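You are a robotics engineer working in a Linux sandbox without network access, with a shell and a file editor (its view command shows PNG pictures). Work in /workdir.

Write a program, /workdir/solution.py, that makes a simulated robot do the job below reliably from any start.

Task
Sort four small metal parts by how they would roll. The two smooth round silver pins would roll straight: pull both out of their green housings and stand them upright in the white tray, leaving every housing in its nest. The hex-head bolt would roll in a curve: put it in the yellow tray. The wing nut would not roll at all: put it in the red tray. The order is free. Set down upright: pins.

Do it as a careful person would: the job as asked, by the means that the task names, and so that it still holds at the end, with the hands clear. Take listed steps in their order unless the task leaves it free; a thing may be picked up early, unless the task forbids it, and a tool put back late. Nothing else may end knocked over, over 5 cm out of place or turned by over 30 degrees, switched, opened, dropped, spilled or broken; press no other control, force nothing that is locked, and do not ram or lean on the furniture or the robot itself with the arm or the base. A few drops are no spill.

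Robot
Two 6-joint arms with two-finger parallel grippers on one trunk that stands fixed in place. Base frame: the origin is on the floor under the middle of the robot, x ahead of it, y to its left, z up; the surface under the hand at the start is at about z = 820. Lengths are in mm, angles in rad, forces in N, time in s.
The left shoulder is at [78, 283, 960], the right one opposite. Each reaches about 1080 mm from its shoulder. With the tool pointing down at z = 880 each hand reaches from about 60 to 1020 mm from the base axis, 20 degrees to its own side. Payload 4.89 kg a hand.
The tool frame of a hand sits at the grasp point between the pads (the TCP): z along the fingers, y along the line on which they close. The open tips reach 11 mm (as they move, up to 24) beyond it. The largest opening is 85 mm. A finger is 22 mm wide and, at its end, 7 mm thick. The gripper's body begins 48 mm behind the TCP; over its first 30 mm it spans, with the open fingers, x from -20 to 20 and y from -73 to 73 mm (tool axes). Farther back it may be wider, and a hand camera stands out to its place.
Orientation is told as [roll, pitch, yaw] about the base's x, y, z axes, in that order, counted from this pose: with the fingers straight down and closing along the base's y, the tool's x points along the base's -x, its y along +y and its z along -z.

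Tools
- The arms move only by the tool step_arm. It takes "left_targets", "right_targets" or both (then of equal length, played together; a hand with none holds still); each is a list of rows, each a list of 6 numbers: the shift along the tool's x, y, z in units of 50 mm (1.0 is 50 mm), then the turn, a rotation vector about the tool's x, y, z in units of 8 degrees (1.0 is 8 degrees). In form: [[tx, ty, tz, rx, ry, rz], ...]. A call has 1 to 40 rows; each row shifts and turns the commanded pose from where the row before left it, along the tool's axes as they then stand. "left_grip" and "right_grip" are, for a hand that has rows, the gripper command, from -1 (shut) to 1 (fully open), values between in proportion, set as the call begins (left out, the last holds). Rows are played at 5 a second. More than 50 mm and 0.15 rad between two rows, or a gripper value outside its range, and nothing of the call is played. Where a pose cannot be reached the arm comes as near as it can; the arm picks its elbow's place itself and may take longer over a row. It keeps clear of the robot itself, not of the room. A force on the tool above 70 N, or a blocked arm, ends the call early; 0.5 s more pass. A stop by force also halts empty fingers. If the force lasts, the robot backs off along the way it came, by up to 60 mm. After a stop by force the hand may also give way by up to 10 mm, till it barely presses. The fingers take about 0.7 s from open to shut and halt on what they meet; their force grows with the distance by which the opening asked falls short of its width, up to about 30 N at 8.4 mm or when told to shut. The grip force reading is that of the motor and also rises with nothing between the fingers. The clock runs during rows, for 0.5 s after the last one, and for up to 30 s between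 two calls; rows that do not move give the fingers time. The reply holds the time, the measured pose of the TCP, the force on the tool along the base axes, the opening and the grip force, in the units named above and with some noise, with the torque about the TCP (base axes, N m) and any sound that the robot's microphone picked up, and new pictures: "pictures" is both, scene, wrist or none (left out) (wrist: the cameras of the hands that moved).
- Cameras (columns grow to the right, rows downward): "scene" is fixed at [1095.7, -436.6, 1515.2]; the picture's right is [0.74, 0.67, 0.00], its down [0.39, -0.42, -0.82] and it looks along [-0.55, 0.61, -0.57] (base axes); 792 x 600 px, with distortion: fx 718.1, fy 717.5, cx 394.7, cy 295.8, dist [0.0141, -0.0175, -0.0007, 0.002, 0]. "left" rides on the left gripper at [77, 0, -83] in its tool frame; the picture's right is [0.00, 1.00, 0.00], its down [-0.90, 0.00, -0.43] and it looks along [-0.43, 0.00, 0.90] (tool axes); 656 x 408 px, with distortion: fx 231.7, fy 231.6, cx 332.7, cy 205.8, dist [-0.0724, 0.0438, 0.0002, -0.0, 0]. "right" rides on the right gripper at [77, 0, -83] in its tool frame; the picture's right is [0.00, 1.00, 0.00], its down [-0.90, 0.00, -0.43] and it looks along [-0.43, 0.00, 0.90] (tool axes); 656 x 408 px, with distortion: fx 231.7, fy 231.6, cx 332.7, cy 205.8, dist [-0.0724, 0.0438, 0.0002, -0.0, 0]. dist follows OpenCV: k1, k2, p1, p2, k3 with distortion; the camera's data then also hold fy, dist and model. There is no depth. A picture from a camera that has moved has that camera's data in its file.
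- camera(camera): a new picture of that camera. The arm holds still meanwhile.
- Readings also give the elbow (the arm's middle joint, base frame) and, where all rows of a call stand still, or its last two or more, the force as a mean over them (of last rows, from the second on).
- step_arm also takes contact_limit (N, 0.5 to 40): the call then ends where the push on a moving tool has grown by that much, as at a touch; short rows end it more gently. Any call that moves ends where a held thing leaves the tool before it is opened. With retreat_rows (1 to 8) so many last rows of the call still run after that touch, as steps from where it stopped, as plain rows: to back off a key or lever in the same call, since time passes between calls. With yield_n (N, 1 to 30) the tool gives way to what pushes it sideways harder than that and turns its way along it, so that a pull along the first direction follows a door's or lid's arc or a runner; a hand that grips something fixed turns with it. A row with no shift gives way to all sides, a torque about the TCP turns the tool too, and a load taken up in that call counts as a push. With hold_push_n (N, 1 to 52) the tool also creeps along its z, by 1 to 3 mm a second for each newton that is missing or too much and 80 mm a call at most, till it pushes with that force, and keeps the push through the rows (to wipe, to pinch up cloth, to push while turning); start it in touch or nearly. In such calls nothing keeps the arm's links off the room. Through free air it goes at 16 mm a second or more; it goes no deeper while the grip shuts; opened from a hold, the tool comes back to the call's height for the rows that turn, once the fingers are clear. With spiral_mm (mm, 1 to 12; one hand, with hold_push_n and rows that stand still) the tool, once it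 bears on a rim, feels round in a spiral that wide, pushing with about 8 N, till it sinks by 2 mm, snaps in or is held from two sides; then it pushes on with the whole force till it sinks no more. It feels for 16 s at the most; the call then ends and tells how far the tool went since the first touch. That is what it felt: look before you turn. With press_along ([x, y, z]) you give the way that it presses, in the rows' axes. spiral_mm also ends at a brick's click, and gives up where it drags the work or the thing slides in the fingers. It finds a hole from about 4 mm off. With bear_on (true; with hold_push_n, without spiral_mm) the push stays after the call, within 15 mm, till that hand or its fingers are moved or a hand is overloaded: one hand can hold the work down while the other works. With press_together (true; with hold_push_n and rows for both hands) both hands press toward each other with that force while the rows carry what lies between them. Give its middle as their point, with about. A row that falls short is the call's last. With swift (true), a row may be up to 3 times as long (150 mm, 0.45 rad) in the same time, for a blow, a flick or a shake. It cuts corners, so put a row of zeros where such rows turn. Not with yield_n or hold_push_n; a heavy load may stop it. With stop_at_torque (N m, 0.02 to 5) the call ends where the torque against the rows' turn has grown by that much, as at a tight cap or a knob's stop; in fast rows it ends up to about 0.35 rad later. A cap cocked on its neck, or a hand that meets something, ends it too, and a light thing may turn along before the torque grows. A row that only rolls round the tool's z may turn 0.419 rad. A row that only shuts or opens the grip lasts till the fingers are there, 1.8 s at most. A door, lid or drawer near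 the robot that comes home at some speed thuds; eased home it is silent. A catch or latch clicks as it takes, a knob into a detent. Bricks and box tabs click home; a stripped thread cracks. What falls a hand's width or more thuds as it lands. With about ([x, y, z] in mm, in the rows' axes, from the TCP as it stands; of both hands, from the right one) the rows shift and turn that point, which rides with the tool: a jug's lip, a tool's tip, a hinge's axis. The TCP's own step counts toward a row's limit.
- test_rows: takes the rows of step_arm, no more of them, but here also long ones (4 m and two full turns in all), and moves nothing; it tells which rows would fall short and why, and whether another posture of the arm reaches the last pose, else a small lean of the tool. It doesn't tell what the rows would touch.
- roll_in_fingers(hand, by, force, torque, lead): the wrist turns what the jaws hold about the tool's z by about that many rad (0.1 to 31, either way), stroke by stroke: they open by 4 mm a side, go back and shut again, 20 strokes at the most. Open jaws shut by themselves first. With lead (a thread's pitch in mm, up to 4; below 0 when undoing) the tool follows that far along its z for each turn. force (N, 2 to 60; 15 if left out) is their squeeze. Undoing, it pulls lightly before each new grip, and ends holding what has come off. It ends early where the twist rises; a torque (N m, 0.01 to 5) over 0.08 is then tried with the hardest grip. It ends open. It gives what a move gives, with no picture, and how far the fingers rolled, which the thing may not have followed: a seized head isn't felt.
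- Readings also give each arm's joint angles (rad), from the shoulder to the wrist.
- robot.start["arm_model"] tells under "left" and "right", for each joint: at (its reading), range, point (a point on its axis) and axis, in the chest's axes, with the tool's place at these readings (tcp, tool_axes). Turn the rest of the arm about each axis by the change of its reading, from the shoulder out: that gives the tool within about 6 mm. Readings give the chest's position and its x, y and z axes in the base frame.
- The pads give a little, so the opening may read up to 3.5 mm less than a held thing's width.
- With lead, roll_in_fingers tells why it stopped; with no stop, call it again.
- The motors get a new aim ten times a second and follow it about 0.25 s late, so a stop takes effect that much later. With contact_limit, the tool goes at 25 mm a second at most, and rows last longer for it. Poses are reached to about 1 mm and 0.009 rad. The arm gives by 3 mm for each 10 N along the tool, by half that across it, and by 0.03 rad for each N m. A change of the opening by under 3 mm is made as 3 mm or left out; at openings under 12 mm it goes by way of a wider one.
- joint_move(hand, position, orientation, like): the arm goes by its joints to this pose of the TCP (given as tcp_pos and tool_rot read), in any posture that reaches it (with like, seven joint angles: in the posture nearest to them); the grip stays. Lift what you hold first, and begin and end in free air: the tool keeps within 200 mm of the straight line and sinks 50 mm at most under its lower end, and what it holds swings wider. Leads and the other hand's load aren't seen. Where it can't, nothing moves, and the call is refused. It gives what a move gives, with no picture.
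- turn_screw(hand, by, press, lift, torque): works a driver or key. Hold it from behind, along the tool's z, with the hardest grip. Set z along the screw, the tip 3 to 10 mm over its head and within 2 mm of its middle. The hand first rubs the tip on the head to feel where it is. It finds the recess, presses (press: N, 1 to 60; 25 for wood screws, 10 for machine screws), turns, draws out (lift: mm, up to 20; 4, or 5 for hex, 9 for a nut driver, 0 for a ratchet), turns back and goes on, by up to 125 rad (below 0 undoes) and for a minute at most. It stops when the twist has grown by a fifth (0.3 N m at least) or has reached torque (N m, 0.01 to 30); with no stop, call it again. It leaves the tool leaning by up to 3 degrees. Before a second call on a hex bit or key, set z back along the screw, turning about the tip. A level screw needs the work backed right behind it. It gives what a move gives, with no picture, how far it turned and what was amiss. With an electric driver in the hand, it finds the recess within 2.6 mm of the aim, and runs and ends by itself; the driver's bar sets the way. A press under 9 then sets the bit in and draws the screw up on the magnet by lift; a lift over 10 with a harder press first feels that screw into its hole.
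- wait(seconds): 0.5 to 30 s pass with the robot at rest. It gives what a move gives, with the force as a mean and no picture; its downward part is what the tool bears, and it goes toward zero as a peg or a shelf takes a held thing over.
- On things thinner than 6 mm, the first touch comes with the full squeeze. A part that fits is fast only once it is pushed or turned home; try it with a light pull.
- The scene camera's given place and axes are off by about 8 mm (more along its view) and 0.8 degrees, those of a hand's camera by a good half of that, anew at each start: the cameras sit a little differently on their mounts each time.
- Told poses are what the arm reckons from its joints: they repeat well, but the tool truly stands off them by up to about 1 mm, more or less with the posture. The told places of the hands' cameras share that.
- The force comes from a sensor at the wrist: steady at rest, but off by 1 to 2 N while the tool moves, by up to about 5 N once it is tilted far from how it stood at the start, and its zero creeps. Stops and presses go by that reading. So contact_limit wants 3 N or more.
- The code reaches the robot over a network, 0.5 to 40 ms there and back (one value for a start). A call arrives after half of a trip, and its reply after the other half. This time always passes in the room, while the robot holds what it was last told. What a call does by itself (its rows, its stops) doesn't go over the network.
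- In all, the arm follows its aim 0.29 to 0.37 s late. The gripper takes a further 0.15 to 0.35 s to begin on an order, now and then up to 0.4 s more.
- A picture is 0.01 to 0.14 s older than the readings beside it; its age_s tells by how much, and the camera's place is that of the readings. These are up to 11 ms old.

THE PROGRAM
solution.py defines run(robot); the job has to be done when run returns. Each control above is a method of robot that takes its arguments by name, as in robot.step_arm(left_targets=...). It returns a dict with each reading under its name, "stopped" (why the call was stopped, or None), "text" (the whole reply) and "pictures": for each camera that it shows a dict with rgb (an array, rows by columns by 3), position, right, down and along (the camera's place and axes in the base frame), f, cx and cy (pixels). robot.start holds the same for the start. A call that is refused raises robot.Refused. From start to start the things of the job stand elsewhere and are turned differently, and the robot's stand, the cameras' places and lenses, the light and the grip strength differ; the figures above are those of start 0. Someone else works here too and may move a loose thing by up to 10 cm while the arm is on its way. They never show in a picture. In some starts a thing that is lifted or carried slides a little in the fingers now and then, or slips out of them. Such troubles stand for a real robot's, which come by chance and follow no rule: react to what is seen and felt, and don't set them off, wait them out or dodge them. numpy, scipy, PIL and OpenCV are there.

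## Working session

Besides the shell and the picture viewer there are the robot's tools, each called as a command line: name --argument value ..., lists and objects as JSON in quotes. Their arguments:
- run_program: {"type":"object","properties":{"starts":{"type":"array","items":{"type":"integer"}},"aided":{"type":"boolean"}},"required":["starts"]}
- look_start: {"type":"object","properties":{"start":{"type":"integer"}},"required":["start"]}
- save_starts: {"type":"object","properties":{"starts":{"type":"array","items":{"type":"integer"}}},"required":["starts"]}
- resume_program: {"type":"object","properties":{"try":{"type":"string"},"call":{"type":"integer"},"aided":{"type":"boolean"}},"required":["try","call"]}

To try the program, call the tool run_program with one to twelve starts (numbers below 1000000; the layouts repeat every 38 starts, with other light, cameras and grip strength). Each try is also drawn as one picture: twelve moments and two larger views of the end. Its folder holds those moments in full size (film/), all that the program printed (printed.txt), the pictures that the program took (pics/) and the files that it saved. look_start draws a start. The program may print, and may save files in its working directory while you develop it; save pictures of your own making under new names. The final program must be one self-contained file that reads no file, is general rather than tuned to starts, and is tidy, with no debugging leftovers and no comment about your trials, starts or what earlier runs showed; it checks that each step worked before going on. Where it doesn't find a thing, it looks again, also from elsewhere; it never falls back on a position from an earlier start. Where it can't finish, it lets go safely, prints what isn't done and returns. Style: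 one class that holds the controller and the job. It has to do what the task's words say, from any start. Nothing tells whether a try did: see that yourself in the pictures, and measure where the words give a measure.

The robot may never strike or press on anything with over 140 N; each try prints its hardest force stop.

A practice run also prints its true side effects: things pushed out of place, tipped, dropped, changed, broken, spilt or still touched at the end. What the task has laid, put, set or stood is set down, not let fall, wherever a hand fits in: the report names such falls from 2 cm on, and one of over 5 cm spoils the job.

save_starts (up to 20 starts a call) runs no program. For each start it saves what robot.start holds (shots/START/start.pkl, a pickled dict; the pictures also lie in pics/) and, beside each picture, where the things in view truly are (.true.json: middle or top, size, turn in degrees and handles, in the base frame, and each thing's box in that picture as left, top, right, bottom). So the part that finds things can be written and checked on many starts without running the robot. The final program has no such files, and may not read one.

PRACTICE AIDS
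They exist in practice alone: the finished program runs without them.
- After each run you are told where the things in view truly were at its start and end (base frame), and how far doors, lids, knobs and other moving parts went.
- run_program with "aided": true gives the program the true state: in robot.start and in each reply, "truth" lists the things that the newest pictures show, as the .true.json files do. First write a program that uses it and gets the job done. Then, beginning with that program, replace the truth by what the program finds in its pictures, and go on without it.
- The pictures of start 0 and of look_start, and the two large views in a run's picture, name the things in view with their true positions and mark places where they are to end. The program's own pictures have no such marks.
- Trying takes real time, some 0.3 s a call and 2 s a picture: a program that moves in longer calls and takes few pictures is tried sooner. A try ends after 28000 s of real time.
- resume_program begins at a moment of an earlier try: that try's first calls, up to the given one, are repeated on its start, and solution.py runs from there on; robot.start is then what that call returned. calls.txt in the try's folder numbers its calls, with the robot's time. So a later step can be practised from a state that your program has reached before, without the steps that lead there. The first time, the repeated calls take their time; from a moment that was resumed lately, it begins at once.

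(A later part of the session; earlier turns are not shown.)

```bash
cd /workdir && sed -n 420,820p main.py
```

```text
    points, tangents = [], []
    for end, arc in ((1, np.arange(12) * np.pi / 6), (-1, np.linspace(0.3, np.pi - 0.3, 6))):
        cos, sin = np.cos(arc)[:, None], np.sin(arc)[:, None]
        points.append(centre + end * axis * PIN_LENGTH / 2 + PIN_RADIUS * (side * cos + front * sin))
        tangents.append(front * cos - side * sin)
        points.append(centre + axis * np.linspace(-21, 21, 8)[:, None] + end * PIN_RADIUS * side)
        tangents.append(np.repeat(axis, 8, 1))
    return np.concatenate(points, 1), np.concatenate(tangents, 1)


def hide_rims(view, trays):
    """Blank the trays' rims in a view: they pass for a pin's side, and a falling pin shifts them."""
    for tray in trays:
        corners = np.array([[-1, -1, 0], [-1, 1, 0], [1, 1, 0], [1, -1, 0]]) * [*(TRAY_HALF - 1), 0]
        rim = place(np.linspace(corners, np.roll(corners, -1, 0), 8, axis=1).reshape(-1, 3) + TRAY_RIM_Z * UP, tray)
        cv2.polylines(view.clear, np.round(project(view, rim)).astype(np.int32), True, 0.0, 5)
    view.edges *= view.clear[..., None]
    return view


def mark_changes(view, before):
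    """Give a view the map of what is not green and differs from an earlier view from that place."""
    corners = at(view.eye, FLANGE_Z) + ring(150, 4)
    warp = cv2.getPerspectiveTransform(*(project(v, corners).astype(np.float32) for v in (before, view)))
    old, known = (cv2.warpPerspective(image, warp, view.clear.shape[::-1]) for image in (before.rgb, before.clear))
    new, old = (np.log(blur(rgb, 0.9) + 30) for rgb in (view.rgb, old))
    change = blur(np.abs(new - old - blur(new - old, 2.5)).mean(2), 1.0)
    jitter = 0.3 * blur(np.abs(old - blur(old, 2.5)).mean(2), 1.0) + 3 * np.median(change[view.clear > 0])
    view.fresh = change ** 2 / (change ** 2 + jitter ** 2) * (1 - green_share(view)) * view.clear * known


def changed_places(views, centre, free_space):
    """Where the views agree on a pin-sized change just above a support, clear ones near a centre first."""
    maps, grids = [], []
    for z in (838.0, 852.0, 905.0, 920.0):
        grid = level_grid(views[0], centre, 450, z, 2.0)[0]
        pixels = [project(view, grid) for view in views]
        fresh = sum(sample(view.fresh, where) for view, where in zip(views, pixels))
        share = fresh / (sum(sample(view.clear, where) for view, where in zip(views, pixels)) + 0.5)
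        nearness = 1 / (1 + np.linalg.norm(grid[..., :2] - centre, axis=-1) / 200)
        maps.append((blur(share, 3.5) - 0.5 * blur(share, 12)) * (np.abs(free_space(grid) - 20) < 16) * nearness)
        grids.append(grid)
    maps, places = np.array(maps), []
    for _ in range(7):
        best = np.unravel_index(maps.argmax(), maps.shape)
        places.append(grids[best[0]][best[1:]])
        maps[:, np.linalg.norm((grids[0] - places[-1])[..., :2], axis=-1) < 30] = 0
    return places


def streak_directions(view):
    """Thin light or dark lines, such as the highlights along a pin, in the same form as the edges."""
    light = blur(np.log(view.rgb.mean(2) + 30), 1.0)
    xx, yy, xy = (cv2.Sobel(light, cv2.CV_32F, *order) / 4 for order in ((2, 0), (0, 2), (1, 1)))
    field = np.dstack([xx - yy, 2 * xy]) * np.sign(xx + yy)[..., None]
    return blur(field / (np.linalg.norm(field, axis=2, keepdims=True) + 0.02), 0.8) * view.clear[..., None]


def pin_support(views, centres, axes):
    """How well pins agree with the views: by outline, by what is new there and by their highlights."""
    shapes, changes = [], []
    for view in views:
        points, tangents = pin_outline(view.eye, centres, axes)
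        pixels = project(view, points)
        middle = pixels.mean(1, keepdims=True)
        core, inner, outer = (middle + scale * (pixels - middle) for scale in (0.3, 0.7, 1.4))
        outline = support_along(view.edges, pixels, project(view, points + 0.3 * tangents) - pixels)
        along = np.diff(project(view, centres[:, None] + [[0], [1]] * axes[:, None]), axis=1)
        streaks = [support_along(view.streaks, where, along).clip(0) for where in (core, inner, outer)]
        shapes.append((outline + (streaks[0] + streaks[1]) / 2 - streaks[2]).mean(1))
        if view.fresh is not None:
            changes.append((sample(view.fresh, inner) - sample(view.fresh, outer)).mean(1))
    return np.mean(shapes, 0) + 0.8 * np.mean(changes or [0.0], 0)


def fit_pin(views, guess, free_space):
    """Fit a pin at rest near a guess to the nearest views that show it; gives it and its support."""
    views = [view for view in views if sample(view.clear, project(view, guess + ring(15, 8)[None])).mean() > 0.5]
    views = sorted(views, key=lambda view: np.linalg.norm(view.eye - guess))[:4]
    views = [SimpleNamespace(**vars(view), streaks=streak_directions(view)) for view in views]
    soft = [SimpleNamespace(**{**vars(view), "edges": blur(view.edges, 1.3)}) for view in views]
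    levels = (TRAY_FLOOR_Z - 1,) if guess[2] < 875 else (FLANGE_Z - 1, COLLAR_Z)
    middle = np.mean(levels)

    def unrest(centres, axes):
        """How far pins sink into the room or float above it."""
        rims = pin_rims(centres, axes)
        room, height = free_space(rims), rims[..., 2] - rims[..., 2].min(-1, keepdims=True)
        core = free_space(np.stack([centres + end * (PIN_LENGTH / 2 - PIN_RADIUS) * axes for end in (-1, 1)])).min(0)
        return np.max([-room.min(-1) - 1.5, PIN_RADIUS - 5 - core, (room + height).min(-1)], 0).clip(1) - 1

    def support(views, centres, axes):
        propped = (np.abs(axes[:, 2]) - 0.08).clip(0, 0.15)
        return pin_support(views, centres, axes) - 0.04 * unrest(centres, axes) - propped

    def rough_fit(axis, level):
        start = at(guess, level - pin_rims(np.zeros(3), axis)[:, 2].min())
        return *search(lambda c: support(soft, c, axis + 0 * c), start, [24, 24, 0], [3, 3, 1], 1), axis

    def fine_fit(centre, _, axis):
        across = np.linalg.svd(axis[None])[2][1:]
        best, value = search(lambda p: support(views, p[:, :3], unit(axis + p[:, 3:] @ across)),
                             [*centre, 0, 0], [2, 2, 2, 0.1, 0.1], [2, 2, 2, 0.1, 0.1], 4)
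        return make_pin(best[:3], unit(axis + best[3:] @ across)), value

    def upright_fit(level):
        top, value = fit_top(views[:2], at(guess, level + PIN_LENGTH), 28)
        centre = top - PIN_LENGTH / 2 * UP
        return make_pin(centre), 2 * value - 0.2 - 0.04 * unrest(centre, UP)

    if len(views) < 2:
        return make_pin(guess), 0.0
    tilted = [ring(np.cos(rise), count) + np.sin(rise) * UP for rise, count in ((0.35, 18), (0.75, 14), (1.1, 8))]
    rough = [rough_fit(axis, level) for axis in np.vstack([ring(1, 32)[:16], *tilted]) for level in {levels[0], middle}]
    rough.sort(key=lambda fit: -fit[1])
    return max([*map(upright_fit, levels), *(fine_fit(*fit) for fit in rough[:5])], key=lambda fit: fit[1])


# ---------------------------------------------------------------- free space and grasps

def solid_distance(*beyond):
    """Signed distance to a solid, from how far points lie beyond each of its square-set bounds."""
    beyond = np.stack(beyond)
    return np.linalg.norm(np.maximum(beyond, 0), axis=0) + np.minimum(beyond.max(0), 0)


def wall_distance(points, tray):
    return solid_distance(np.abs(outside_tray(tray, points) + 4) - 3, points[..., 2] - TRAY_RIM_Z)


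def room_distance(points, rack, trays, pins):
    """How far points are from the table, the fixtures, the housings, the trays and some pins."""
    flat, z = seen_from(rack, points), points[..., 2]
    local = np.concatenate([flat, z[..., None]], -1)
    collars = np.linalg.norm(flat - np.clip(np.round(flat / NESTS[-1, :2]), -1, 1) * NESTS[-1, :2], axis=-1)
    distances = [z - TABLE_Z, solid_distance(np.abs(collars - COLLAR_RADIUS) - COLLAR_WALL / 2, z - COLLAR_Z)]
    for low, high in FIXTURES:
        distances.append(solid_distance(*np.moveaxis(np.maximum(low - local, local - high), -1, 0)))
    for tray in trays:
        distances += [solid_distance(outside_tray(tray, points) + 7, z - TRAY_FLOOR_Z), wall_distance(points, tray)]
    for pin in pins:
        along = (points - pin.centre) @ pin.axis
        across = np.linalg.norm(np.cross(points - pin.centre, pin.axis), axis=-1)
        distances.append(solid_distance(across - PIN_RADIUS, np.abs(along) - PIN_LENGTH / 2))
    return np.min(distances, 0)


def hand_balls(gap):
    """Balls (x, y, z, radius) in the tool's frame that stand for the fingers, body and camera."""
    reach, inner = tip_reach(gap), gap / 2
    finger = [(11, inner, reach), (11, inner + 7, reach), (11, inner + 7, reach - 8), (11, inner + 8, reach - 16),
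              (12, inner + 13, reach - 26), (13, inner + 20, reach - 36), (20, inner + 30, reach - 48)]
    balls = [(x * face, y * side, z, 0) for x, y, z in finger for face in (-1, 0, 1) for side in (-1, 1)]
    balls += [(0, y, -66, 23) for y in (-50, -25, 0, 25, 50)]
    return np.array(balls + [(0, 0, z, 44) for z in (-110, -150, -200)] + [(80, 0, -95, 32)], float)


def clears_post(rack, position, axes):
    """Whether the line from the shoulder by the wrist to the hand keeps well off the camera post."""
    wrist = position - 262 * axes[:, 2]
    line = np.vstack([np.linspace(SHOULDER, wrist, 30), np.linspace(wrist, position, 8)])
    return np.linalg.norm(seen_from(rack, line) - FIXTURES[-1, 0, :2] - 20, axis=1).min() > 205


def part_grasps(pose, length, floor, trays):
    """Ways to take a part, across it or end to end, each with the room that the trays' walls leave the fingers."""
    ways = [(*way, 10.0, PART_OPENING) for way in product((0, -8, 8), (0, -7, 7), (0, -0.5, 0.5))]
    ways += [(0, across, -np.copysign(np.pi / 2, pose[2]), length, length + 15) for across in (0, -7, 7)]
    for along, across, turn, width, opening in ways:
        height, axes = tip_reach(width) + 2, tool_axes(yaw=pose[2] + turn)
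        tcp = place(np.array([[along, across, floor + height]]), pose)[0, 0]
        fingers = tcp + np.vstack([hand_balls(gap)[:, :3] for gap in np.linspace(width, opening, 6)]) @ axes.T
        room = min(4.0, *(wall_distance(fingers, tray).min() for tray in trays))
        yield SimpleNamespace(tcp=tcp, axes=axes, height=height, opening=opening, room=room,
                              twist=turn * (width == length), cost=(abs(along) + abs(across)) / 10 + abs(turn))


def pin_grasps(pin):
    """Ways to take a pin, each with a cost; leaning in over its top, the hand can stand it up at once."""
    def grasp(axes, point, depth, cost, stands, width=2 * PIN_RADIUS):
        tcp = point - depth * axes[:, 2]
        back = unit(UP - axes[2, 1] * axes[:, 1]) if width < PIN_LENGTH else -axes[:, 2]
        return SimpleNamespace(pin=pin, tcp=tcp, axes=axes, cost=cost + 3 * abs(axes[2, 1]), stands=stands,
                               width=width, back=back, offset=(pin.centre - tcp) @ axes, top=pin.axis @ axes)

    if pin.upright:
        # With the pads' lowest corner on its axis, a pin that slips out is not flicked aside.
        stands = pin.axis[2] > 0
        for turn, lean in product(np.radians([0, 25, 50, 75]), np.radians([40, 25, 55] if stands else [55])):
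            axes = leaning_axes(UP, heading(HEADING + turn), lean)
            corner = pin.centre - UP + 11 * axes[:, 0]
            yield grasp(axes, corner, tip_reach(2 * PIN_RADIUS), turn + 2 * abs(lean - LEAN), stands)
        return
    down = unit(pin.axis * pin.axis[2] - UP)
    for end, roll in product((1, -1), np.radians(np.arange(0, 360, 15))):
        axis = end * pin.axis
        toward = down * np.cos(roll) + np.cross(axis, down) * np.sin(roll)
        for lean, shift in product(np.radians([40, 25, 52, 65, 78, 90, 102, 115, 128]), (14, 7, 0, -7, -14)):
            axes = leaning_axes(axis, toward, lean)
            stands = end > 0 and lean < 1.2 and shift > 0
            cost = (14 - shift) / 40 + (lean < 0.5) if stands else 1 + abs(shift) / 40 + abs(np.cos(lean))
            if axes[2, 2] < -0.6 and abs(axes[2, 1]) < 0.55:
                yield grasp(axes, pin.centre + shift * axis, 18.5, cost, stands)
        axes = np.stack([np.cross(axis, toward), axis, toward], -1)
        if abs(axis[2]) < 0.3 and toward[2] < -0.65:
            for shift in (0, -5, 5):
                yield grasp(axes, pin.centre + shift * axes[:, 0], 16.5, 1.5 + abs(shift) / 10, False, PIN_LENGTH)


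def pin_places(grasp, tray):
    """Ways to stand a held pin in a tray, near end first, or else to lay it there for a better grasp."""
    def frame(top, reach):
        return np.stack([top, reach, np.cross(top, reach)], -1)

    held = frame(grasp.top, unit(UP - grasp.top * grasp.top[2]))
    ways = [(heading(tray[2] + np.pi + turn), -UP, 3 + abs(turn)) for turn in np.radians(range(-180, 180, 30))]
    if grasp.stands:
        ways += [(UP, heading(HEADING + turn), turn) for turn in np.radians([0, 25, 50, 75])]
    for (top, reach, cost), along, across in product(ways, (-42, 0, 38), (-18, 0, 18)):
        axes, upright = frame(top, reach) @ held.T, top[2] > 0.5
        height = PIN_LENGTH / 2 if upright else PIN_RADIUS
        centre = place(np.array([[along, across, TRAY_FLOOR_Z + height]]), tray)[0, 0]
        cost += (abs(across) + 100 * (along == 0) + (along if upright else -along)) / 200
        yield SimpleNamespace(pin=make_pin(centre, top, grasp.pin.number), axes=axes,
                              tcp=centre - axes @ grasp.offset, cost=cost)


def lane_route(rack, start, goal):
    """The corners of a way from a place on the rack to its front edge that leads between the housings."""
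    (x, y), goal_y = seen_from(rack, start), seen_from(rack, goal)[1]
    cross, lane = NESTS[-1, :2] / 2 * np.where([x > 25, goal_y > 0], 1, -1)
    corners = [[cross, y, 0], [cross, lane, 0], [-150, lane, 0]]
    return list(place(np.array(corners), rack)[0]) if x > -125 else []


# ---------------------------------------------------------------- controller and job

class Sorter:
    def __init__(self, robot):
        self.robot = robot
        self.reading = robot.start
        self.mount = None
        self.gripping = False
        self.grasp = None
        self.wake = self.tcp, self.axes
        self.trays = {}
        self.rack = None
        self.first_survey = None
        self.stood = []
        self.other_pins = []
        self.last_known = []
        self.misses = []

    # ------------------------------------------------------------ the arm

    @property
    def tcp(self):
        return np.array(self.reading["left_tcp_pos"], float)

    @property
    def axes(self):
        return tool_axes(*self.reading["left_tool_rot"])

    @property
    def gap(self):
        return self.reading["left_finger_gap"]

    def play(self, hand, stops, step, **options):
        """Go from the measured pose through some others; tells whether nothing stopped the way."""
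        start = np.array(self.reading[f"{hand}_tcp_pos"]), tool_axes(*self.reading[f"{hand}_tool_rot"])
        poses = poses_through([start, *stops], step, 0.12)
        rows = rows_through(poses)
        for first in range(0, len(rows), 40):
            options[f"{hand}_targets"] = rows[first:first + 40]
            self.reading = self.robot.step_arm(**options)
            if self.reading["stopped"]:
                break
        # A stop takes effect some rows late: its cause lies that far back on the way.
        reached = np.argmin([np.linalg.norm(position - self.reading[f"{hand}_tcp_pos"]) for position, _ in poses])
        self.wake = poses[max(reached - 3, 0)]
        return not self.reading["stopped"]

    def move(self, position, axes=None, step=35.0, opening=None, within=2.5, via=()):
        """Move through free air, and check that the hand arrives with whatever it held."""
        goal = position, self.axes if axes is None else axes
        options = {} if opening is None else {"left_grip": 2 * opening / FULL_OPENING - 1}
        for stops in ([*via, goal], [goal], [goal]):
            free = self.play("left", stops, step, **options)
            self.check_grip()
            if not free and (self.gripping or "left the tool" not in self.reading["stopped"]):
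                raise RuntimeError(self.reading["stopped"])
            if np.linalg.norm(self.tcp - position) < within:
                return
        raise RuntimeError("the hand does not reach its place")

    def feel(self, position):
        """Move gently until something is touched; tells how far short of the position that was."""
        free = self.play("left", [(position, self.axes)], 35.0, contact_limit=TOUCH_FORCE)
        return 0.0 if free else float(np.linalg.norm(self.tcp - position))

    def set_fingers(self, opening):
        self.reading = self.robot.step_arm(left_targets=[[0.0] * 6], left_grip=2 * opening / FULL_OPENING - 1)

    def holds(self):
        if self.gripping and self.reading["left_gripper_force"] < 8:
            self.reading = self.robot.wait(seconds=1.0)
        return self.gripping and self.gap > 2 and self.reading["left_gripper_force"] >= 8

    def check_grip(self):
        if self.gripping and not self.holds():
            self.note_release(*self.wake)
            raise RuntimeError("the fingers are empty")

    def note_release(self, position, axes, falling=True):
        """Note that the fingers hold nothing now, and where a pin was when it left them."""
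        if self.grasp:
            number, offset, top = self.grasp.pin.number, self.grasp.offset, self.grasp.top
            self.last_known[number] = make_pin(position + axes @ offset, axes @ top, number, falling)
        self.gripping, self.grasp = False, None

    def grip(self):
        self.set_fingers(0.0)
        self.gripping = True
        self.check_grip()

    def release(self):
        width = self.gap
        self.note_release(self.tcp, self.axes, falling=False)
        self.set_fingers(min(width + 20, FULL_OPENING))
        if self.gap < min(width + 10, FULL_OPENING - 5):
            raise RuntimeError("the fingers do not open")

    def set_down(self, z):
        """Lower the held thing until it is borne, which should be with the TCP near z, and let go."""
        for _ in range(2):
            short = self.feel(at(self.tcp, z - 12))
            self.check_grip()
            if 0 < short < 18 + SLIDE:
                return self.release()
        raise RuntimeError("there is no support at the height expected")

    def withdraw(self):
        """Set down whatever is still held right where the hand is, and rise clear of everything."""
        if self.holds():
            self.feel(at(self.tcp, TABLE_Z + 15))
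            self.release()
        self.note_release(*self.wake)
        self.move(at(self.tcp, max(self.tcp[2], CLEAR_Z)), within=30.0)

    def can_follow(self, *stops):
        """Whether the arm can go through these poses in turn, clear of the camera post."""
        poses = poses_through([(self.tcp, self.axes), *stops], 100.0, 0.35)
        return (all(abs(tool_angles(axes)[2]) < 2.9 and clears_post(self.rack, position, axes)
                    for position, axes in poses)
                and "fall short" not in self.robot.test_rows(left_targets=rows_through(poses))["text"])

    # ------------------------------------------------------------ looking

    def look(self):
        picture = self.robot.camera(camera="left")["pictures"]["left"]
        return make_view(picture, self.tcp, self.axes, self.gap, np.zeros(4) if self.mount is None else self.mount)

    def look_from(self, position, axes):
        """Rise first, go over, and take a picture with the fingers wide open."""
        if self.tcp[2] < min(position[2], CLEAR_Z) - 10:
            self.move(at(self.tcp, min(position[2], CLEAR_Z)), within=20.0)
        via = []
        if abs(tool_angles(axes)[2] - tool_angles(self.axes)[2]) > 1.0:
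            # The hand turns near the shoulder, where the arm has reach to spare.
            near = min(self.tcp, position, key=lambda point: flat_distance(point, SHOULDER))
            via = [(np.minimum(near, [TURNING_X, np.inf, np.inf]), turned) for turned in (self.axes, axes)]
        self.move(position, axes, opening=None if self.gripping else FULL_OPENING, within=150.0, via=via)
        return self.look()

    def prepare(self):
        """Park the right hand, and measure how the left camera sits on its mount."""
        if not self.play("right", [(np.array([350.0, -450.0, 1200.0]), tool_axes())], 35.0):
            raise RuntimeError("the right hand cannot be parked")
        fits = []
        for y in (80, -60, 200):
            fits.append(fit_mount(self.look_from(np.array([320.0, y, 1000.0]), tool_axes(pitch=0.44))))
            if fits[-1][1] > 0.4:
                break
        self.mount = max(fits, key=lambda fit: fit[1])[0]

    def find_trays(self):
        found = {}
        for x, y in ((560, 30), (470, 130), (580, -100), (450, -100), (560, 130)):
            view = self.look_from(np.array([x, y, 1120.0]), tool_axes())
            for colour in TRAY_COLOURS:
                pose = found[colour] if colour in found else find_tray(view, colour)
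                if pose is not None:
                    found[colour] = pose
            self.trays.update(found)
            if len(found) == len(TRAY_COLOURS):
                return
        raise LookupError("a tray was not found")

    def check_tray(self, colour):
        """See from close by that a tray still stands where it did, or else find it anew."""
        if fit_tray(self.look(), colour, self.trays[colour], hidden=0.6)[1] < 0.5:
```

```bash
cd /workdir && sed -n 820,1181p main.py
```

```text
        if fit_tray(self.look(), colour, self.trays[colour], hidden=0.6)[1] < 0.5:
            self.find_trays()

    def tray_row(self):
        return np.median(list(self.trays.values()), 0)

    def tray_under(self, point):
        return next((colour for colour, tray in self.trays.items() if outside_tray(tray, point) < 0), None)

    def spot_part(self, name, view, half=160):
        """The part's flat pose if the view shows it in a tray or on the open table before them."""
        shortest, longest = PARTS[name].lengths
        front = self.tray_row()[0] - TRAY_HALF[0]
        poses = [pose for pose, length in find_islands(view, self.trays.values(), half)
                 if shortest < length < longest and (pose[0] < front or self.tray_under(pose))]
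        return min(poses, key=lambda pose: flat_distance(pose, view.tcp), default=None)

    def spot_from_above(self, name, pose):
        """Look for a part with the camera right over a place, so that no tray's wall hides it."""
        return self.spot_part(name, self.look_from(at(pose, 950) + [60, 0, 0], tool_axes()))

    # ------------------------------------------------------------ bolt and wing nut

    def find_part(self, name):
        """Look over the table and into the trays; gives the part's pose, confirmed from close by."""
        places = [(470, 50, 1080), (430, 270, 1000), (430, -170, 1000), (430, 50, 1000)]
        places += [(tray[0] + 50, tray[1], 1000) for tray in self.trays.values()]
        places += [(330, y, 950) for y in (-250, -50, 150, 350)]
        for position in places:
            view = self.look_from(np.array(position, float), tool_axes(pitch=0.26 * (position[0] < 500)))
            pose = self.spot_part(name, view, (300, 450))
            if pose is not None:
                pose = self.spot_from_above(name, pose)
            if pose is not None:
                return pose
        raise LookupError(f"the {name} was not found")

    def hover_over(self, name, pose):
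        """Come down over a part, following it until it is seen to lie still."""
        for _ in range(5):
            self.move(at(pose, 930), tool_axes(yaw=pose[2]), opening=PART_OPENING)
            if self.feel(at(pose, 890)):
                raise RuntimeError("something is in the way")
            seen = self.spot_part(name, self.look())
            if seen is None:
                seen = self.spot_from_above(name, pose)
            if seen is None:
                break
            turn = line_angle(seen[2] - pose[2])
            if flat_distance(seen, pose) < 8 and abs(turn) < 0.2:
                return np.array([*seen[:2], pose[2] + turn])
            pose = seen
        raise RuntimeError("it is no longer where it was")

    def take_part(self, name):
        pose = self.hover_over(name, self.find_part(name))
        floor = TRAY_FLOOR_Z if self.tray_under(pose) else TABLE_Z
        grasps = part_grasps(pose, np.mean(PARTS[name].lengths), floor, self.trays.values())
        grasp = max(grasps, key=lambda grasp: grasp.room - grasp.cost)
        if grasp.room < -1.5:
            raise LookupError(f"the fingers cannot get at the {name}")
        self.move(at(grasp.tcp, 885), grasp.axes, opening=grasp.opening)
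        if self.feel(grasp.tcp) > 4:
            raise RuntimeError("a finger landed on something")
        self.grip()
        return grasp

    def sort_part(self, name):
        """Carry a part low over the table to the front of its own tray, and set it down inside."""
        colour, grasp = PARTS[name].tray, self.take_part(name)
        z = TRAY_RIM_Z + MARGIN + 1 + grasp.height

        def over_tray():
            return at(self.trays[colour], z), tool_axes(yaw=line_angle(self.trays[colour][2] + grasp.twist))

        self.move(at(self.tcp, z), step=20.0)
        middle, axes = over_tray()
        if self.tray_under(self.tcp) != colour:
            self.move(np.minimum(middle, [self.tray_row()[0] - TRAY_HALF[0] - 50, np.inf, np.inf]), axes, 25.0)
        self.move(middle, axes, 25.0)
        self.check_tray(colour)
        self.move(*over_tray(), 25.0)
        self.set_down(TRAY_FLOOR_Z + grasp.height)
        if not self.is_sorted(name):
            raise RuntimeError("it is not in its tray")

    def is_sorted(self, name):
        colour = PARTS[name].tray
        for shift in (-30, -90, 30):
            pose = self.spot_from_above(name, self.trays[colour] + [shift, 0, 0])
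            if pose is not None and self.tray_under(pose) == colour:
                return True
        return False

    # ------------------------------------------------------------ pins

    def find_rack(self):
        for shift in ((100, 40), (100, -60), (160, 0), (40, 0)):
            self.move(at(self.tray_row(), 1030) - [60, 0, 0], leaning_axes())
            self.rack = find_rack(self.look_from(at(self.tray_row()[:2] + shift, 1050), leaning_axes()))
            if self.rack is not None:
                self.last_known = [make_pin(at(self.rack, COLLAR_Z), UP, number) for number in range(PIN_COUNT)]
                return
        raise LookupError("the green housings were not found")

    def free_space(self, points):
        return room_distance(points, self.rack, self.trays.values(), self.stood + self.other_pins)

    def clearance(self, balls, poses):
        """At each of some poses, the least distance from the room of balls that ride with the tool."""
        centres = np.array([position + balls[:, :3] @ axes.T for position, axes in poses])
        return (self.free_space(centres) - balls[:, 3]).min(1)

    def look_down(self, position):
        """A picture from the leaning hand, whose camera then looks almost straight down."""
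        return hide_rims(self.look_from(position, leaning_axes()), self.trays.values())

    def check_stood(self):
        """Look at each pin that was stood, and keep in mind only those that still stand in the tray."""
        pins, self.stood = self.stood, []
        for pin in pins:
            for shift in ((-10, -5, 0), (-30, -45, 0)):
                view = self.look_from(at(pin.centre, 950) + shift, leaning_axes())
                top, support = fit_top([view], pin.centre + PIN_LENGTH / 2 * UP, 12)
                if support > 0.52 and self.tray_under(top) == "white":
                    self.stood.append(make_pin(top - PIN_LENGTH / 2 * UP, UP, pin.number))
                    break

    def unseen_pins(self):
        seen = {pin.number for pin in self.stood + self.other_pins}
        return [pin for pin in self.last_known if pin.number not in seen]

    def add_pin(self, pin):
        """Number a pin after the nearest one last known, and work out which of its like ends is the top.

        A pin falls away from its lower end; one that stands a length away from its fall has gone right over.
        """
        last = min(self.unseen_pins(), key=lambda last: flat_distance(last.centre, pin.centre))
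        sign = np.copysign(1, last.axis[2])
        behind = at(last.centre - 1.5 * PIN_LENGTH * sign * last.axis, pin_rims(pin.centre, pin.axis)[:, 2].min())
        sign *= np.copysign(1, (pin.centre - behind) @ pin.axis)
        if last.falling and last.upright and pin.upright and flat_distance(last.centre, pin.centre) > 0.9 * PIN_LENGTH:
            sign = -sign
        self.last_known[last.number] = make_pin(pin.centre, sign * pin.axis, last.number)
        self.other_pins.append(self.last_known[last.number])

    def find_loose_pin(self, last, views):
        """Look closely at where a pin was last, and at what has changed round there, and add that pin."""
        below = at(last, 840 if self.free_space(at(last, 870)) > 0 else 915)
        best, best_support = None, 0.8
        for guess in [below, *changed_places(views, last[:2], self.free_space)]:
            spots = [at(guess, 972) + shift for shift in ((-20, -5, 0), (-50, -70, 0))]
            if flat_distance(guess, SHOULDER) < 1090 and all(clears_post(self.rack, s, leaning_axes()) for s in spots):
                pin, support = fit_pin([*map(self.look_down, spots), *views], guess, self.free_space)
                support += 0.2 * (flat_distance(pin.centre, last) < 30)
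                if support > best_support and self.free_space(pin.centre) > 5:
                    best, best_support = pin, support
            if best_support > 1.1:
                break
        if best:
            self.add_pin(best)

    def survey(self, shifts):
        return [self.look_down(at(self.rack[:2] + shift, 1030)) for shift in shifts]

    def housings_seated(self):
        views = self.survey(SURVEY[:2])
        return np.max([housing_support(view, green_share(view), self.rack) for view in views], 0).min() > 0.45

    def find_pins(self):
        """The pins that have not been stood in the white tray yet."""
        views = self.survey(SURVEY[:2] if self.first_survey else SURVEY)
        self.first_survey = self.first_survey or views
        fits = [fit_top(views[:2], at(nest, NEST_Z + PIN_LENGTH), 5) for nest in place(NESTS, self.rack)[0]]
        self.other_pins = []
        for top, support in sorted(fits, key=lambda fit: -fit[1])[:PIN_COUNT - len(self.stood)]:
            if support > 0.5:
                self.add_pin(make_pin(top - PIN_LENGTH / 2 * UP))
        if self.unseen_pins():
            self.find_trays()
            self.check_stood()
            views = self.survey(SURVEY)
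            for view, before in zip(views, self.first_survey):
                mark_changes(view, before)
            for last in self.unseen_pins():
                self.find_loose_pin(last.centre, views)
        if not self.other_pins:
            raise LookupError("a pin was not found")
        return self.other_pins

    def choose_grasp(self, pins):
        """The grasp within reach that leaves the fingers most room and has not failed before."""
        self.move(at(self.trays["white"], CLEAR_Z), within=20.0)
        ranked = []
        for pin in pins:
            self.other_pins = [other for other in pins if other is not pin]
            for grasp, play in product(pin_grasps(pin), (12.0, 7.0, 4.0)):
                way = [(grasp.tcp + 5 * UP + far * grasp.back, grasp.axes) for far in range(0, 61, 12)]
                closing = np.vstack([hand_balls(grasp.width + gap) for gap in np.arange(0, 2 * play, 6)])
                room = min(*self.clearance(hand_balls(grasp.width + 2 * play), way),
                           *self.clearance(closing, way[:1]), play)
                misses = sum(np.linalg.norm(grasp.tcp - tcp) < 5 and grasp.axes[:, 1] @ across > 0.95
                             for tcp, across in self.misses)
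                merit = min(room, 5) + room / 50 - grasp.cost - 3 * misses - pin.centre[0] / 1000
                if room > -1.5:
                    ranked.append((merit, grasp, grasp.width + 2 * play))
        for _, grasp, opening in sorted(ranked, key=lambda entry: -entry[0]):
            hover = grasp.tcp + 55 * grasp.back
            if self.can_follow(*((position, grasp.axes) for position in
                                 (self.tcp, at(hover, max(hover[2], CLEAR_Z)), hover, grasp.tcp))):
                self.other_pins = [other for other in pins if other is not grasp.pin]
                return grasp, opening
        raise LookupError("the fingers cannot get at a pin")

    def take_pin(self, grasp, opening):
        hover, target = grasp.tcp + 55 * grasp.back, grasp.tcp
        self.move(self.tcp, grasp.axes, opening=opening)
        self.move(at(hover, max(hover[2], CLEAR_Z)), grasp.axes)
        self.move(hover, grasp.axes)
        if grasp.pin.upright:
            expected = grasp.pin.centre + PIN_LENGTH / 2 * UP
            top, support = fit_top([self.look()], expected, 8)
            if support < 0.45:
                raise RuntimeError("the pin is no longer where it was")
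            target = target + top - expected
            self.move(target + 25 * UP, grasp.axes)
        self.misses.append((target, grasp.axes[:, 1]))
        short = self.feel(target)
        if short > 5:
            self.move(hover, step=10.0)
            raise RuntimeError("a finger landed on something")
        if short:
            self.move(self.tcp + 2 * grasp.back)
        self.grip()
        if not -4 < self.gap - grasp.width < 1.5:
            self.gripping = False
            self.set_fingers(opening)
            self.move(hover, step=10.0)
            raise RuntimeError("the fingers did not close on the pin alone")
        self.misses.pop()
        self.grasp = grasp

    def top_in_hand(self, grasp):
        """How high over the TCP the top of the held, upright pin is seen, or None."""
        expected = self.tcp + self.axes @ grasp.offset + PIN_LENGTH / 2 * UP
        top, support = fit_top([self.look()], expected - 10 * UP, 4, 16)
        return top[2] - self.tcp[2] if support > 0.35 else None

    def lift_pin(self, grasp):
        """Draw the pin out; gives how far it may have slid in the fingers without that being seen."""
        before = self.top_in_hand(grasp) if grasp.pin.upright else None
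        self.move(self.tcp + (COLLAR_Z - NEST_Z + MARGIN + 2) * grasp.back, step=10.0)
        after = None if before is None else self.top_in_hand(grasp)
        if after is None:
            return SLIDE
        grasp.offset = grasp.offset - max(before - after, 0.0) * UP @ self.axes
        return 0.0

    def carry(self, load, stops, floor, slide=SLIDE):
        """Carry a load slowly past some stops, low over a floor and the room, so that a slip is a short fall."""
        way = poses_through([(at(position, 0), axes) for position, axes in [(self.tcp, self.axes), *stops]], 9.0, 0.1)
        heights = []
        for position, axes in way:
            slid = load - [*(slide * axes[2]), 0]
            levels = floor + MARGIN - (slid[:, :3] @ axes[2]).min() + np.arange(0.0, 160.0, 3.0)
            room = self.clearance(np.vstack([hand_balls(self.gap), load, slid]),
                                  [(at(position, z), axes) for z in levels])
            heights.append(np.max(levels[room < MARGIN] + 3.0, initial=levels[0]))
        steps = np.arange(len(way))
        ramps = (np.array(heights) - 12.0 * (np.abs(steps - steps[:, None]) - 1).clip(0)).max(1)
        *via, goal = [(at(position, z), axes) for (position, axes), z in zip(way, ramps)]
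        self.move(*goal, step=16.0, via=via)

    def choose_place(self, grasp, load):
        """The place in the white tray, within reach, that leaves the hand and its load most room."""
        balls, ranked = np.vstack([hand_balls(grasp.width + 20), load]), []
        for spot in pin_places(grasp, self.trays["white"]):
            room = min(*self.clearance(balls, [(spot.tcp + 8 * UP, spot.axes)]), 7.5)
            turn = abs(tool_angles(spot.axes)[2] - tool_angles(self.axes)[2])
            if room > 0:
                ranked.append((room - spot.cost - turn / 10, spot))
        for _, spot in sorted(ranked, key=lambda entry: -entry[0]):
            if self.can_follow((spot.tcp + 30 * UP, spot.axes), (spot.tcp, spot.axes)):
                return spot
        raise RuntimeError("no place in the tray suits this grasp")

    def put_pin(self, grasp, slide):
        """Bring the held pin between the housings to the white tray, and set it down there."""
        rims = pin_rims(grasp.offset, grasp.top)
        load, offset = np.c_[rims, np.zeros(len(rims))], self.axes @ grasp.offset
        entry = place(np.array([[38.0, 0.0, 0.0]]), self.trays["white"])[0, 0]
        *corners, goal = [(at(point - offset, self.tcp[2]), self.axes)
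                          for point in [*lane_route(self.rack, self.tcp + offset, entry), entry]]
        if corners and self.can_follow(corners[0]):
            self.carry(load, corners[:1], COLLAR_Z + 2, slide)
        self.carry(load, [*corners[1:], goal] if self.can_follow(*corners[1:], goal) else [goal], TRAY_RIM_Z)
        self.check_tray("white")
        spot = self.choose_place(grasp, load)
        self.carry(load, [(spot.tcp, spot.axes)], TRAY_FLOOR_Z)
        self.set_down(spot.tcp[2])
        self.move(self.tcp + 60 * UP, step=20.0)
        if spot.pin.upright:
            self.stood.append(spot.pin)

    def stand_pins(self):
        if self.rack is None:
            self.find_rack()
        for _ in range(3 * PIN_COUNT):
            if len(self.stood) == PIN_COUNT:
                return
            grasp, opening = self.choose_grasp(self.find_pins())
            self.take_pin(grasp, opening)
            self.put_pin(grasp, self.lift_pin(grasp))
            self.check_stood()

    # ------------------------------------------------------------ the job

    def attempt(self, name):
        """Work on a part or on the pins until that has succeeded, withdrawing after each failure."""
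        for _ in range(ATTEMPTS):
            try:
                return self.sort_part(name) if name in PARTS else self.stand_pins()
            except (RuntimeError, self.robot.Refused) as trouble:
                print(f"{name}: {trouble}")
                self.withdraw()
            except LookupError as missing:
                return print(missing)

    def inspect(self):
        """Look into the trays and over the rack; gives the names of the things that are not where they belong."""
        undone = [name for name in PARTS if not self.is_sorted(name)]
        self.check_stood()
        if len(self.stood) < PIN_COUNT:
            undone.append("pins")
        if self.rack is not None and not self.housings_seated():
            undone.append("housings")
        return undone

    def run(self):
        undone = STEPS
        for _ in range(ROUNDS):
            try:
                if self.mount is None:
                    self.prepare()
                self.find_trays()
                for name in STEPS:
                    if name in undone:
                        self.attempt(name)
                undone = self.inspect()
            except (RuntimeError, LookupError, ValueError, self.robot.Refused) as trouble:
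                print(trouble)
            try:
                self.withdraw()
            except (RuntimeError, self.robot.Refused) as trouble:
                print(f"the hand is not clear: {trouble}")
            if not undone:
                return print("done")
        print("not done:", ", ".join(undone))


def run(robot):
    Sorter(robot).run()
```

```bash
cd /workdir && diff main_v4.py main.py; cat tail.py job_wall.py; ls runs | tail -20
```

```text
14c14
< FULL_OPENING = 85.0
---
> FULL_OPENING, PART_OPENING = 85.0, 40.0
81a82,86
> def line_angle(angle):
>     """The angle of the same line between a quarter turn to either side."""
>     return (angle + np.pi / 2) % np.pi - np.pi / 2
> 
> 
351c356
<                 yaw = (np.arctan2(along[1], along[0]) + np.pi / 2) % np.pi - np.pi / 2
---
>                 yaw = line_angle(np.arctan2(along[1], along[0]))
540a546,549
> def wall_distance(points, tray):
>     return solid_distance(np.abs(outside_tray(tray, points) + 4) - 3, points[..., 2] - TRAY_RIM_Z)
> 
> 
550,552c559
<         outside = outside_tray(tray, points)
<         distances.append(solid_distance(outside + 7, z - TRAY_FLOOR_Z))
<         distances.append(solid_distance(np.abs(outside + 4) - 3, z - TRAY_RIM_Z))
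---
>         distances += [solid_distance(outside_tray(tray, points) + 7, z - TRAY_FLOOR_Z), wall_distance(points, tray)]
576a584,596
> def part_grasps(pose, length, floor, trays):
>     """Ways to take a part, across it or end to end, each with the room that the trays' walls leave the fingers."""
>     ways = [(*way, 10.0, PART_OPENING) for way in product((0, -8, 8), (0, -7, 7), (0, -0.5, 0.5))]
>     ways += [(0, across, -np.copysign(np.pi / 2, pose[2]), length, length + 15) for across in (0, -7, 7)]
>     for along, across, turn, width, opening in ways:
>         height, axes = tip_reach(width) + 2, tool_axes(yaw=pose[2] + turn)
>         tcp = place(np.array([[along, across, floor + height]]), pose)[0, 0]
>         fingers = tcp + np.vstack([hand_balls(gap)[:, :3] for gap in np.linspace(width, opening, 6)]) @ axes.T
>         room = min(4.0, *(wall_distance(fingers, tray).min() for tray in trays))
>         yield SimpleNamespace(tcp=tcp, axes=axes, height=height, opening=opening, room=room,
>                               twist=turn * (width == length), cost=(abs(along) + abs(across)) / 10 + abs(turn))
> 
> 
817,818c837,839
<     def look_into(self, colour):
<         return self.look_from(at(self.trays[colour], 970) + [30, 0, 0], tool_axes())
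---
>     def spot_from_above(self, name, pose):
>         """Look for a part with the camera right over a place, so that no tray's wall hides it."""
>         return self.spot_part(name, self.look_from(at(pose, 950) + [60, 0, 0], tool_axes()))
831c852
<                 pose = self.spot_part(name, self.look_from(at(pose, 940), tool_axes()))
---
>                 pose = self.spot_from_above(name, pose)
837c858
<         """Come down over a part, following it until it is seen to lie still below the fingers."""
---
>         """Come down over a part, following it until it is seen to lie still."""
839c860
<             self.move(at(pose, 930), tool_axes(yaw=pose[2]), opening=40.0)
---
>             self.move(at(pose, 930), tool_axes(yaw=pose[2]), opening=PART_OPENING)
844,846c865
<                 seen = self.spot_part(name, self.look_from(at(pose, 960), tool_axes()))
<             elif flat_distance(seen, pose) < 8 and abs(np.sin(seen[2] - pose[2])) < 0.2:
<                 return seen
---
>                 seen = self.spot_from_above(name, pose)
848a868,870
>             turn = line_angle(seen[2] - pose[2])
>             if flat_distance(seen, pose) < 8 and abs(turn) < 0.2:
>                 return np.array([*seen[:2], pose[2] + turn])
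852,853c874
<     def sort_part(self, name):
<         colour = PARTS[name].tray
---
>     def take_part(self, name):
855,856d875
<         yaw = self.reading["left_tool_rot"][2]
<         self.move(at(pose, 885), tool_axes(yaw=yaw + np.arctan(np.tan(pose[2] - yaw))))
858c877,882
<         if self.feel(at(pose, floor + 26)) > 4:
---
>         grasps = part_grasps(pose, np.mean(PARTS[name].lengths), floor, self.trays.values())
>         grasp = max(grasps, key=lambda grasp: grasp.room - grasp.cost)
>         if grasp.room < -1.5:
>             raise LookupError(f"the fingers cannot get at the {name}")
>         self.move(at(grasp.tcp, 885), grasp.axes, opening=grasp.opening)
>         if self.feel(grasp.tcp) > 4:
861,862c885,899
<         self.move(at(pose, TRAY_RIM_Z + 33), step=20.0)
<         self.move(at(self.trays[colour], TRAY_RIM_Z + 33), tool_axes(yaw=self.trays[colour][2]), 25.0)
---
>         return grasp
> 
>     def sort_part(self, name):
>         """Carry a part low over the table to the front of its own tray, and set it down inside."""
>         colour, grasp = PARTS[name].tray, self.take_part(name)
>         z = TRAY_RIM_Z + MARGIN + 1 + grasp.height
> 
>         def over_tray():
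>             return at(self.trays[colour], z), tool_axes(yaw=line_angle(self.trays[colour][2] + grasp.twist))
> 
>         self.move(at(self.tcp, z), step=20.0)
>         middle, axes = over_tray()
>         if self.tray_under(self.tcp) != colour:
>             self.move(np.minimum(middle, [self.tray_row()[0] - TRAY_HALF[0] - 50, np.inf, np.inf]), axes, 25.0)
>         self.move(middle, axes, 25.0)
864,866c901,902
<         self.move(at(self.trays[colour], self.tcp[2]), tool_axes(yaw=self.trays[colour][2]), 25.0)
<         self.move(at(self.tcp, TRAY_RIM_Z + 30), step=25.0)
<         self.set_down(TRAY_FLOOR_Z + 26)
---
>         self.move(*over_tray(), 25.0)
>         self.set_down(TRAY_FLOOR_Z + grasp.height)
871,872c907,912
<         pose = self.spot_part(name, self.look_into(PARTS[name].tray))
<         return pose is not None and self.tray_under(pose) == PARTS[name].tray
---
>         colour = PARTS[name].tray
>         for shift in (-30, -90, 30):
>             pose = self.spot_from_above(name, self.trays[colour] + [shift, 0, 0])
>             if pose is not None and self.tray_under(pose) == colour:
>                 return True
>         return False


# ======== dev only
import pickle as _pk, time as _tm, sys as _sys
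_LOG=open('log.txt','w'); _V=[]
np.set_printoptions(precision=1,suppress=True,linewidth=200)
def log(*a): _LOG.write(' '.join(str(x) for x in a)+'\n'); _LOG.flush()
def _wrap(name,show):
    f=globals()[name]
    def g(*a,**k):
        r=f(*a,**k)
        if _sys._getframe(1).f_code.co_name!='find_tray': log('   ',name,show(a,r))
        return r
    globals()[name]=g
_wrap('fit_mount',lambda a,r:(r[0],round(r[1],2)))
_wrap('fit_tray',lambda a,r:(a[1],r[0],round(r[1],2)))
_wrap('find_tray',lambda a,r:(a[1],r))
_wrap('find_islands',lambda a,r:[(p[:2],round(np.degrees(p[2])),round(l)) for p,l in r])
_wrap('find_rack',lambda a,r:r)
_wrap('fit_top',lambda a,r:(r[0],round(r[1],2)))
_wrap('fit_pin',lambda a,r:(a[1],'->',r[0].centre,(r[0].axis*100).round(),round(float(r[1]),2)))
class Dev(Sorter):
    def look(self):
        r=self.robot.camera(camera='left'); pic=r['pictures']['left']
        M=np.zeros(4) if self.mount is None else self.mount
        who='/'.join(_sys._getframe(k).f_code.co_name for k in (4,3,2))
        _V.append(dict(tag=who,pic=dict(pic,rgb=cv2.imencode('.png',np.ascontiguousarray(pic['rgb']))[1]),tcp=self.tcp,rot=self.reading['left_tool_rot'],gap=self.gap,M=M,truth=r.get('truth'),trays=dict(self.trays),rack=self.rack))
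        self.truth=r.get('truth') or []
        log('LOOK',len(_V)-1,who,[(t['name'][-4:],t['centre'],t['yaw'],t['tilt']) for t in self.truth if t['name'] in('bolt','wing nut','short aluminium pin')])
        return make_view(pic,self.tcp,self.axes,self.gap,M)
    def play(self,hand,stops,step,**o):
        r=super().play(hand,stops,step,**o); l=self.reading; position,axes=stops[-1]
        if len(stops)>1: log('   via',[tuple(p.round().astype(int).tolist()) for p,_ in stops[::3]])
        log('t%.0f'%l['time_s'],_sys._getframe(1).f_code.co_name,position,np.degrees(tool_angles(axes)).round(),'err',np.array(l[hand+'_tcp_pos'])-position,'F',l[hand+'_wrist_force'],'gap',self.gap,l['left_gripper_force'],(l['stopped'] or '')[:90])
        return r
    def take_pin(self,g,o):
        log('GRASP',g.pin.centre,(g.pin.axis*100).round(),'stands',g.stands,'n',g.pin.number,'rot',np.degrees(tool_angles(g.axes)).round(),'off',g.offset,'open',o,'cost',round(g.cost,2))
        return super().take_pin(g,o)
    def lift_pin(self,g):
        o=g.offset.copy(); r=super().lift_pin(g); log('SLIDE',round(float(np.linalg.norm(g.offset-o)),1),r); return r
    def note_release(self,p,a,falling=True):
        g=self.grasp; super().note_release(p,a,falling)
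        if g: log('FOOT',g.pin.number,self.last_known[g.pin.number].centre,'tcp',self.tcp,_sys._getframe(1).f_code.co_name)
def run(robot):
    d=Dev(robot)
    try: JOB(d)
    finally: _pk.dump(_V,open('log.pkl','wb'))
def JOB(d): d.run()
def JOB(d):
    rng=np.random.default_rng(int(d.tcp[0]*10)); d.prepare(); d.find_trays()
    for n in range(10):
        name=['bolt','wing nut'][n%2]; T=d.trays[PARTS[name].tray]
        def show():
            d.look_from(at(T,1000)-[40,0,0],tool_axes()); return [((np.array(t['centre'])-at(T,0)).round(),round(np.degrees(line_angle(np.radians(t['yaw'])))),t['tilt']) for t in d.truth if t['name']==name]
        try:
            g=d.take_part(name); z=862+g.height; d.move(at(d.tcp,z)); yaw=rng.choice([0,rng.uniform(-1.5,1.5)])
            d.move(at(T,z)-[150,0,0],tool_axes(yaw=yaw)); d.move(at(T,z)+[-95+rng.uniform(-30,-3),rng.uniform(-40,40),0]); d.gripping=False; d.set_fingers(60)
        except (RuntimeError,LookupError) as e: log('X trouble',name,e)
        d.withdraw(); log('X DROP',name,show()); t0=d.reading['time_s']; print('#',n)
        d.attempt(name); d.withdraw(); log('X END %.0fs'%(d.reading['time_s']-t0),show())
022_start2034
023_start2053
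023_start2065
023_start2070
024_start2053
025_start2034
025_start2053
026_start3003
026_start3020
026_start3022
026_start3028
026_start3031
026_start3032
026_start3039
026_start3040
026_start3043
026_start3044
027_start2100
027_start2101
027_start2102
```

```bash
cd /workdir && for s in 2100 2101 2102; do echo == $s; cat runs/027_start$s/printed.txt | tail -40; grep '^X' runs/027_start$s/log.txt | cut -c1-140; done; ls runs/027_start2100
```

```text
== 2100
# 0
bolt: the fingers are empty
# 1
# 2
# 3
# 4
the fingers cannot get at the bolt
# 5
# 6
the fingers cannot get at the bolt
# 7
the wing nut was not found
# 8
the fingers cannot get at the bolt
# 9
the wing nut was not found
X trouble bolt the fingers are empty
X DROP bolt [(array([-142.,  -54.,  826.]), 79, 120)]
X END 52s [(array([ -2.,  -1., 831.]), -4, 60)]
X DROP wing nut [(array([-112.,   20.,  830.]), 0, 0)]
X END 29s [(array([  1.,  -0., 834.]), 0, 0)]
X DROP bolt [(array([-122.,  -71.,  826.]), -45, 120)]
X END 28s [(array([ -2.,  -1., 830.]), -3, 120)]
X DROP wing nut [(array([-117.,   19.,  830.]), 0, 0)]
X END 27s [(array([  0.,  -0., 834.]), 0, 0)]
X DROP bolt [(array([-110.,   -7.,  825.]), 63, 172)]
X END 11s [(array([-110.,   -7.,  825.]), 63, 172)]
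X trouble wing nut the fingers are empty
X DROP wing nut [(array([-22.,  36., 829.]), 37, 114)]
X END 39s [(array([  9.,  -6., 829.]), -32, 114)]
X trouble bolt the fingers cannot get at the bolt
X DROP bolt [(array([-110.,   -7.,  825.]), 63, 172)]
X END 11s [(array([-110.,   -7.,  825.]), 63, 172)]
X DROP wing nut [(array([-113.,  -43.,  829.]), 10, 114)]
X END 37s [(array([-113.,  -43.,  829.]), 10, 114)]
X trouble bolt the fingers cannot get at the bolt
X DROP bolt [(array([-110.,   -7.,  825.]), 63, 172)]
X END 11s [(array([-110.,   -7.,  825.]), 63, 172)]
X trouble wing nut the wing nut was not found
X DROP wing nut [(array([-113.,  -43.,  829.]), 10, 114)]
X END 39s [(array([-113.,  -43.,  829.]), 10, 114)]
== 2101
# 0
bolt: something is in the way
the bolt was not found
# 1
wing nut: the fingers are empty
wing nut: it is not in its tray
the wing nut was not found
# 2
# 3
# 4
# 5
# 6
the bolt was not found
# 7
# 8
the bolt was not found
# 9
X DROP bolt [(array([-109.,  -51.,  843.]), -13, 128)]
X END 57s [(array([-110.,  -51.,  843.]), -14, 128)]
X DROP wing nut [(array([-264.,   60.,  830.]), 31, 0)]
X END 86s [(array([ -2.,   0., 834.]), 1, 0)]
X DROP bolt [(array([-146.,  -30.,  826.]), -36, 120)]
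X END 27s [(array([ -2.,  -1., 830.]), -3, 120)]
X trouble wing nut the fingers are empty
X DROP wing nut [(array([-204.,    7.,  826.]), 24, 90)]
X END 27s [(array([  0.,   1., 830.]), 1, 90)]
X trouble bolt the fingers are empty
X DROP bolt [(array([ 16.,  16., 832.]), -37, 60)]
X END 36s [(array([ -5.,   1., 832.]), 3, 60)]
X DROP wing nut [(array([-116.,  -29.,  825.]), -7, 114)]
X END 30s [(array([  0.,  -4., 829.]), -1, 114)]
X DROP bolt [(array([-107.,    2.,  848.]), -15, 53)]
X END 34s [(array([-107.,    2.,  848.]), -15, 53)]
X DROP wing nut [(array([  0.,  -4., 829.]), -1, 114)]
X END 28s [(array([ -0.,  -7., 829.]), 0, 114)]
X trouble bolt the bolt was not found
X DROP bolt [(array([ -74., -301.,  848.]), 6, 38)]
X END 36s [(array([ -74., -301.,  848.]), 6, 38)]
X DROP wing nut [(array([-138.,   76.,  825.]), -63, 114)]
X END 29s [(array([  4.,   6., 829.]), 0, 114)]
== 2102
# 0
# 1
# 2
the bolt was not found
# 3
# 4
# 5
# 6
bolt: stopped in row 11 (left hand): the force on the tool passed its limit at 88 N (the readings are from after the stop); the commanded pose is now the measured one
# 7
the fingers cannot get at the wing nut
# 8
# 9
the fingers cannot get at the wing nut
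X DROP bolt [(array([-178.,   -1.,  827.]), -57, 60)]
X END 27s [(array([ -2.,   1., 831.]), -4, 60)]
X DROP wing nut [(array([-123.,   -1.,  830.]), -1, 0)]
X END 26s [(array([ -3.,  -0., 834.]), 0, 0)]
X DROP bolt [(array([-106.,    8.,  845.]), -45, 67)]
X END 38s [(array([-106.,    8.,  845.]), -45, 67)]
X DROP wing nut [(array([ -3.,  -0., 834.]), 0, 0)]
X END 32s [(array([ -6.,  -0., 834.]), 0, 0)]
X DROP bolt [(array([-116.,   27.,  826.]), 66, 120)]
X END 37s [(array([  0.,   8., 830.]), -4, 120)]
X DROP wing nut [(array([-118.,  -30.,  830.]), 24, 0)]
X END 26s [(array([ -2.,  -1., 834.]), 22, 0)]
X DROP bolt [(array([-102.,  -17.,  844.]), 50, 118)]
X END 76s [(array([ 12.,  21., 834.]), 18, 1)]
X DROP wing nut [(array([-106.,   25.,  830.]), 70, 0)]
X END 11s [(array([-106.,   25.,  830.]), 70, 0)]
X DROP bolt [(array([-118.,    4.,  829.]), 83, 0)]
X END 35s [(array([ -0.,  -0., 834.]), 17, 1)]
X trouble wing nut the fingers cannot get at the wing nut
X DROP wing nut [(array([-106.,   25.,  830.]), 70, 0)]
X END 11s [(array([-106.,   25.,  830.]), 70, 0)]
calls.txt
film
film.png
log.pkl
log.txt
pics
printed.txt
solution.py
```

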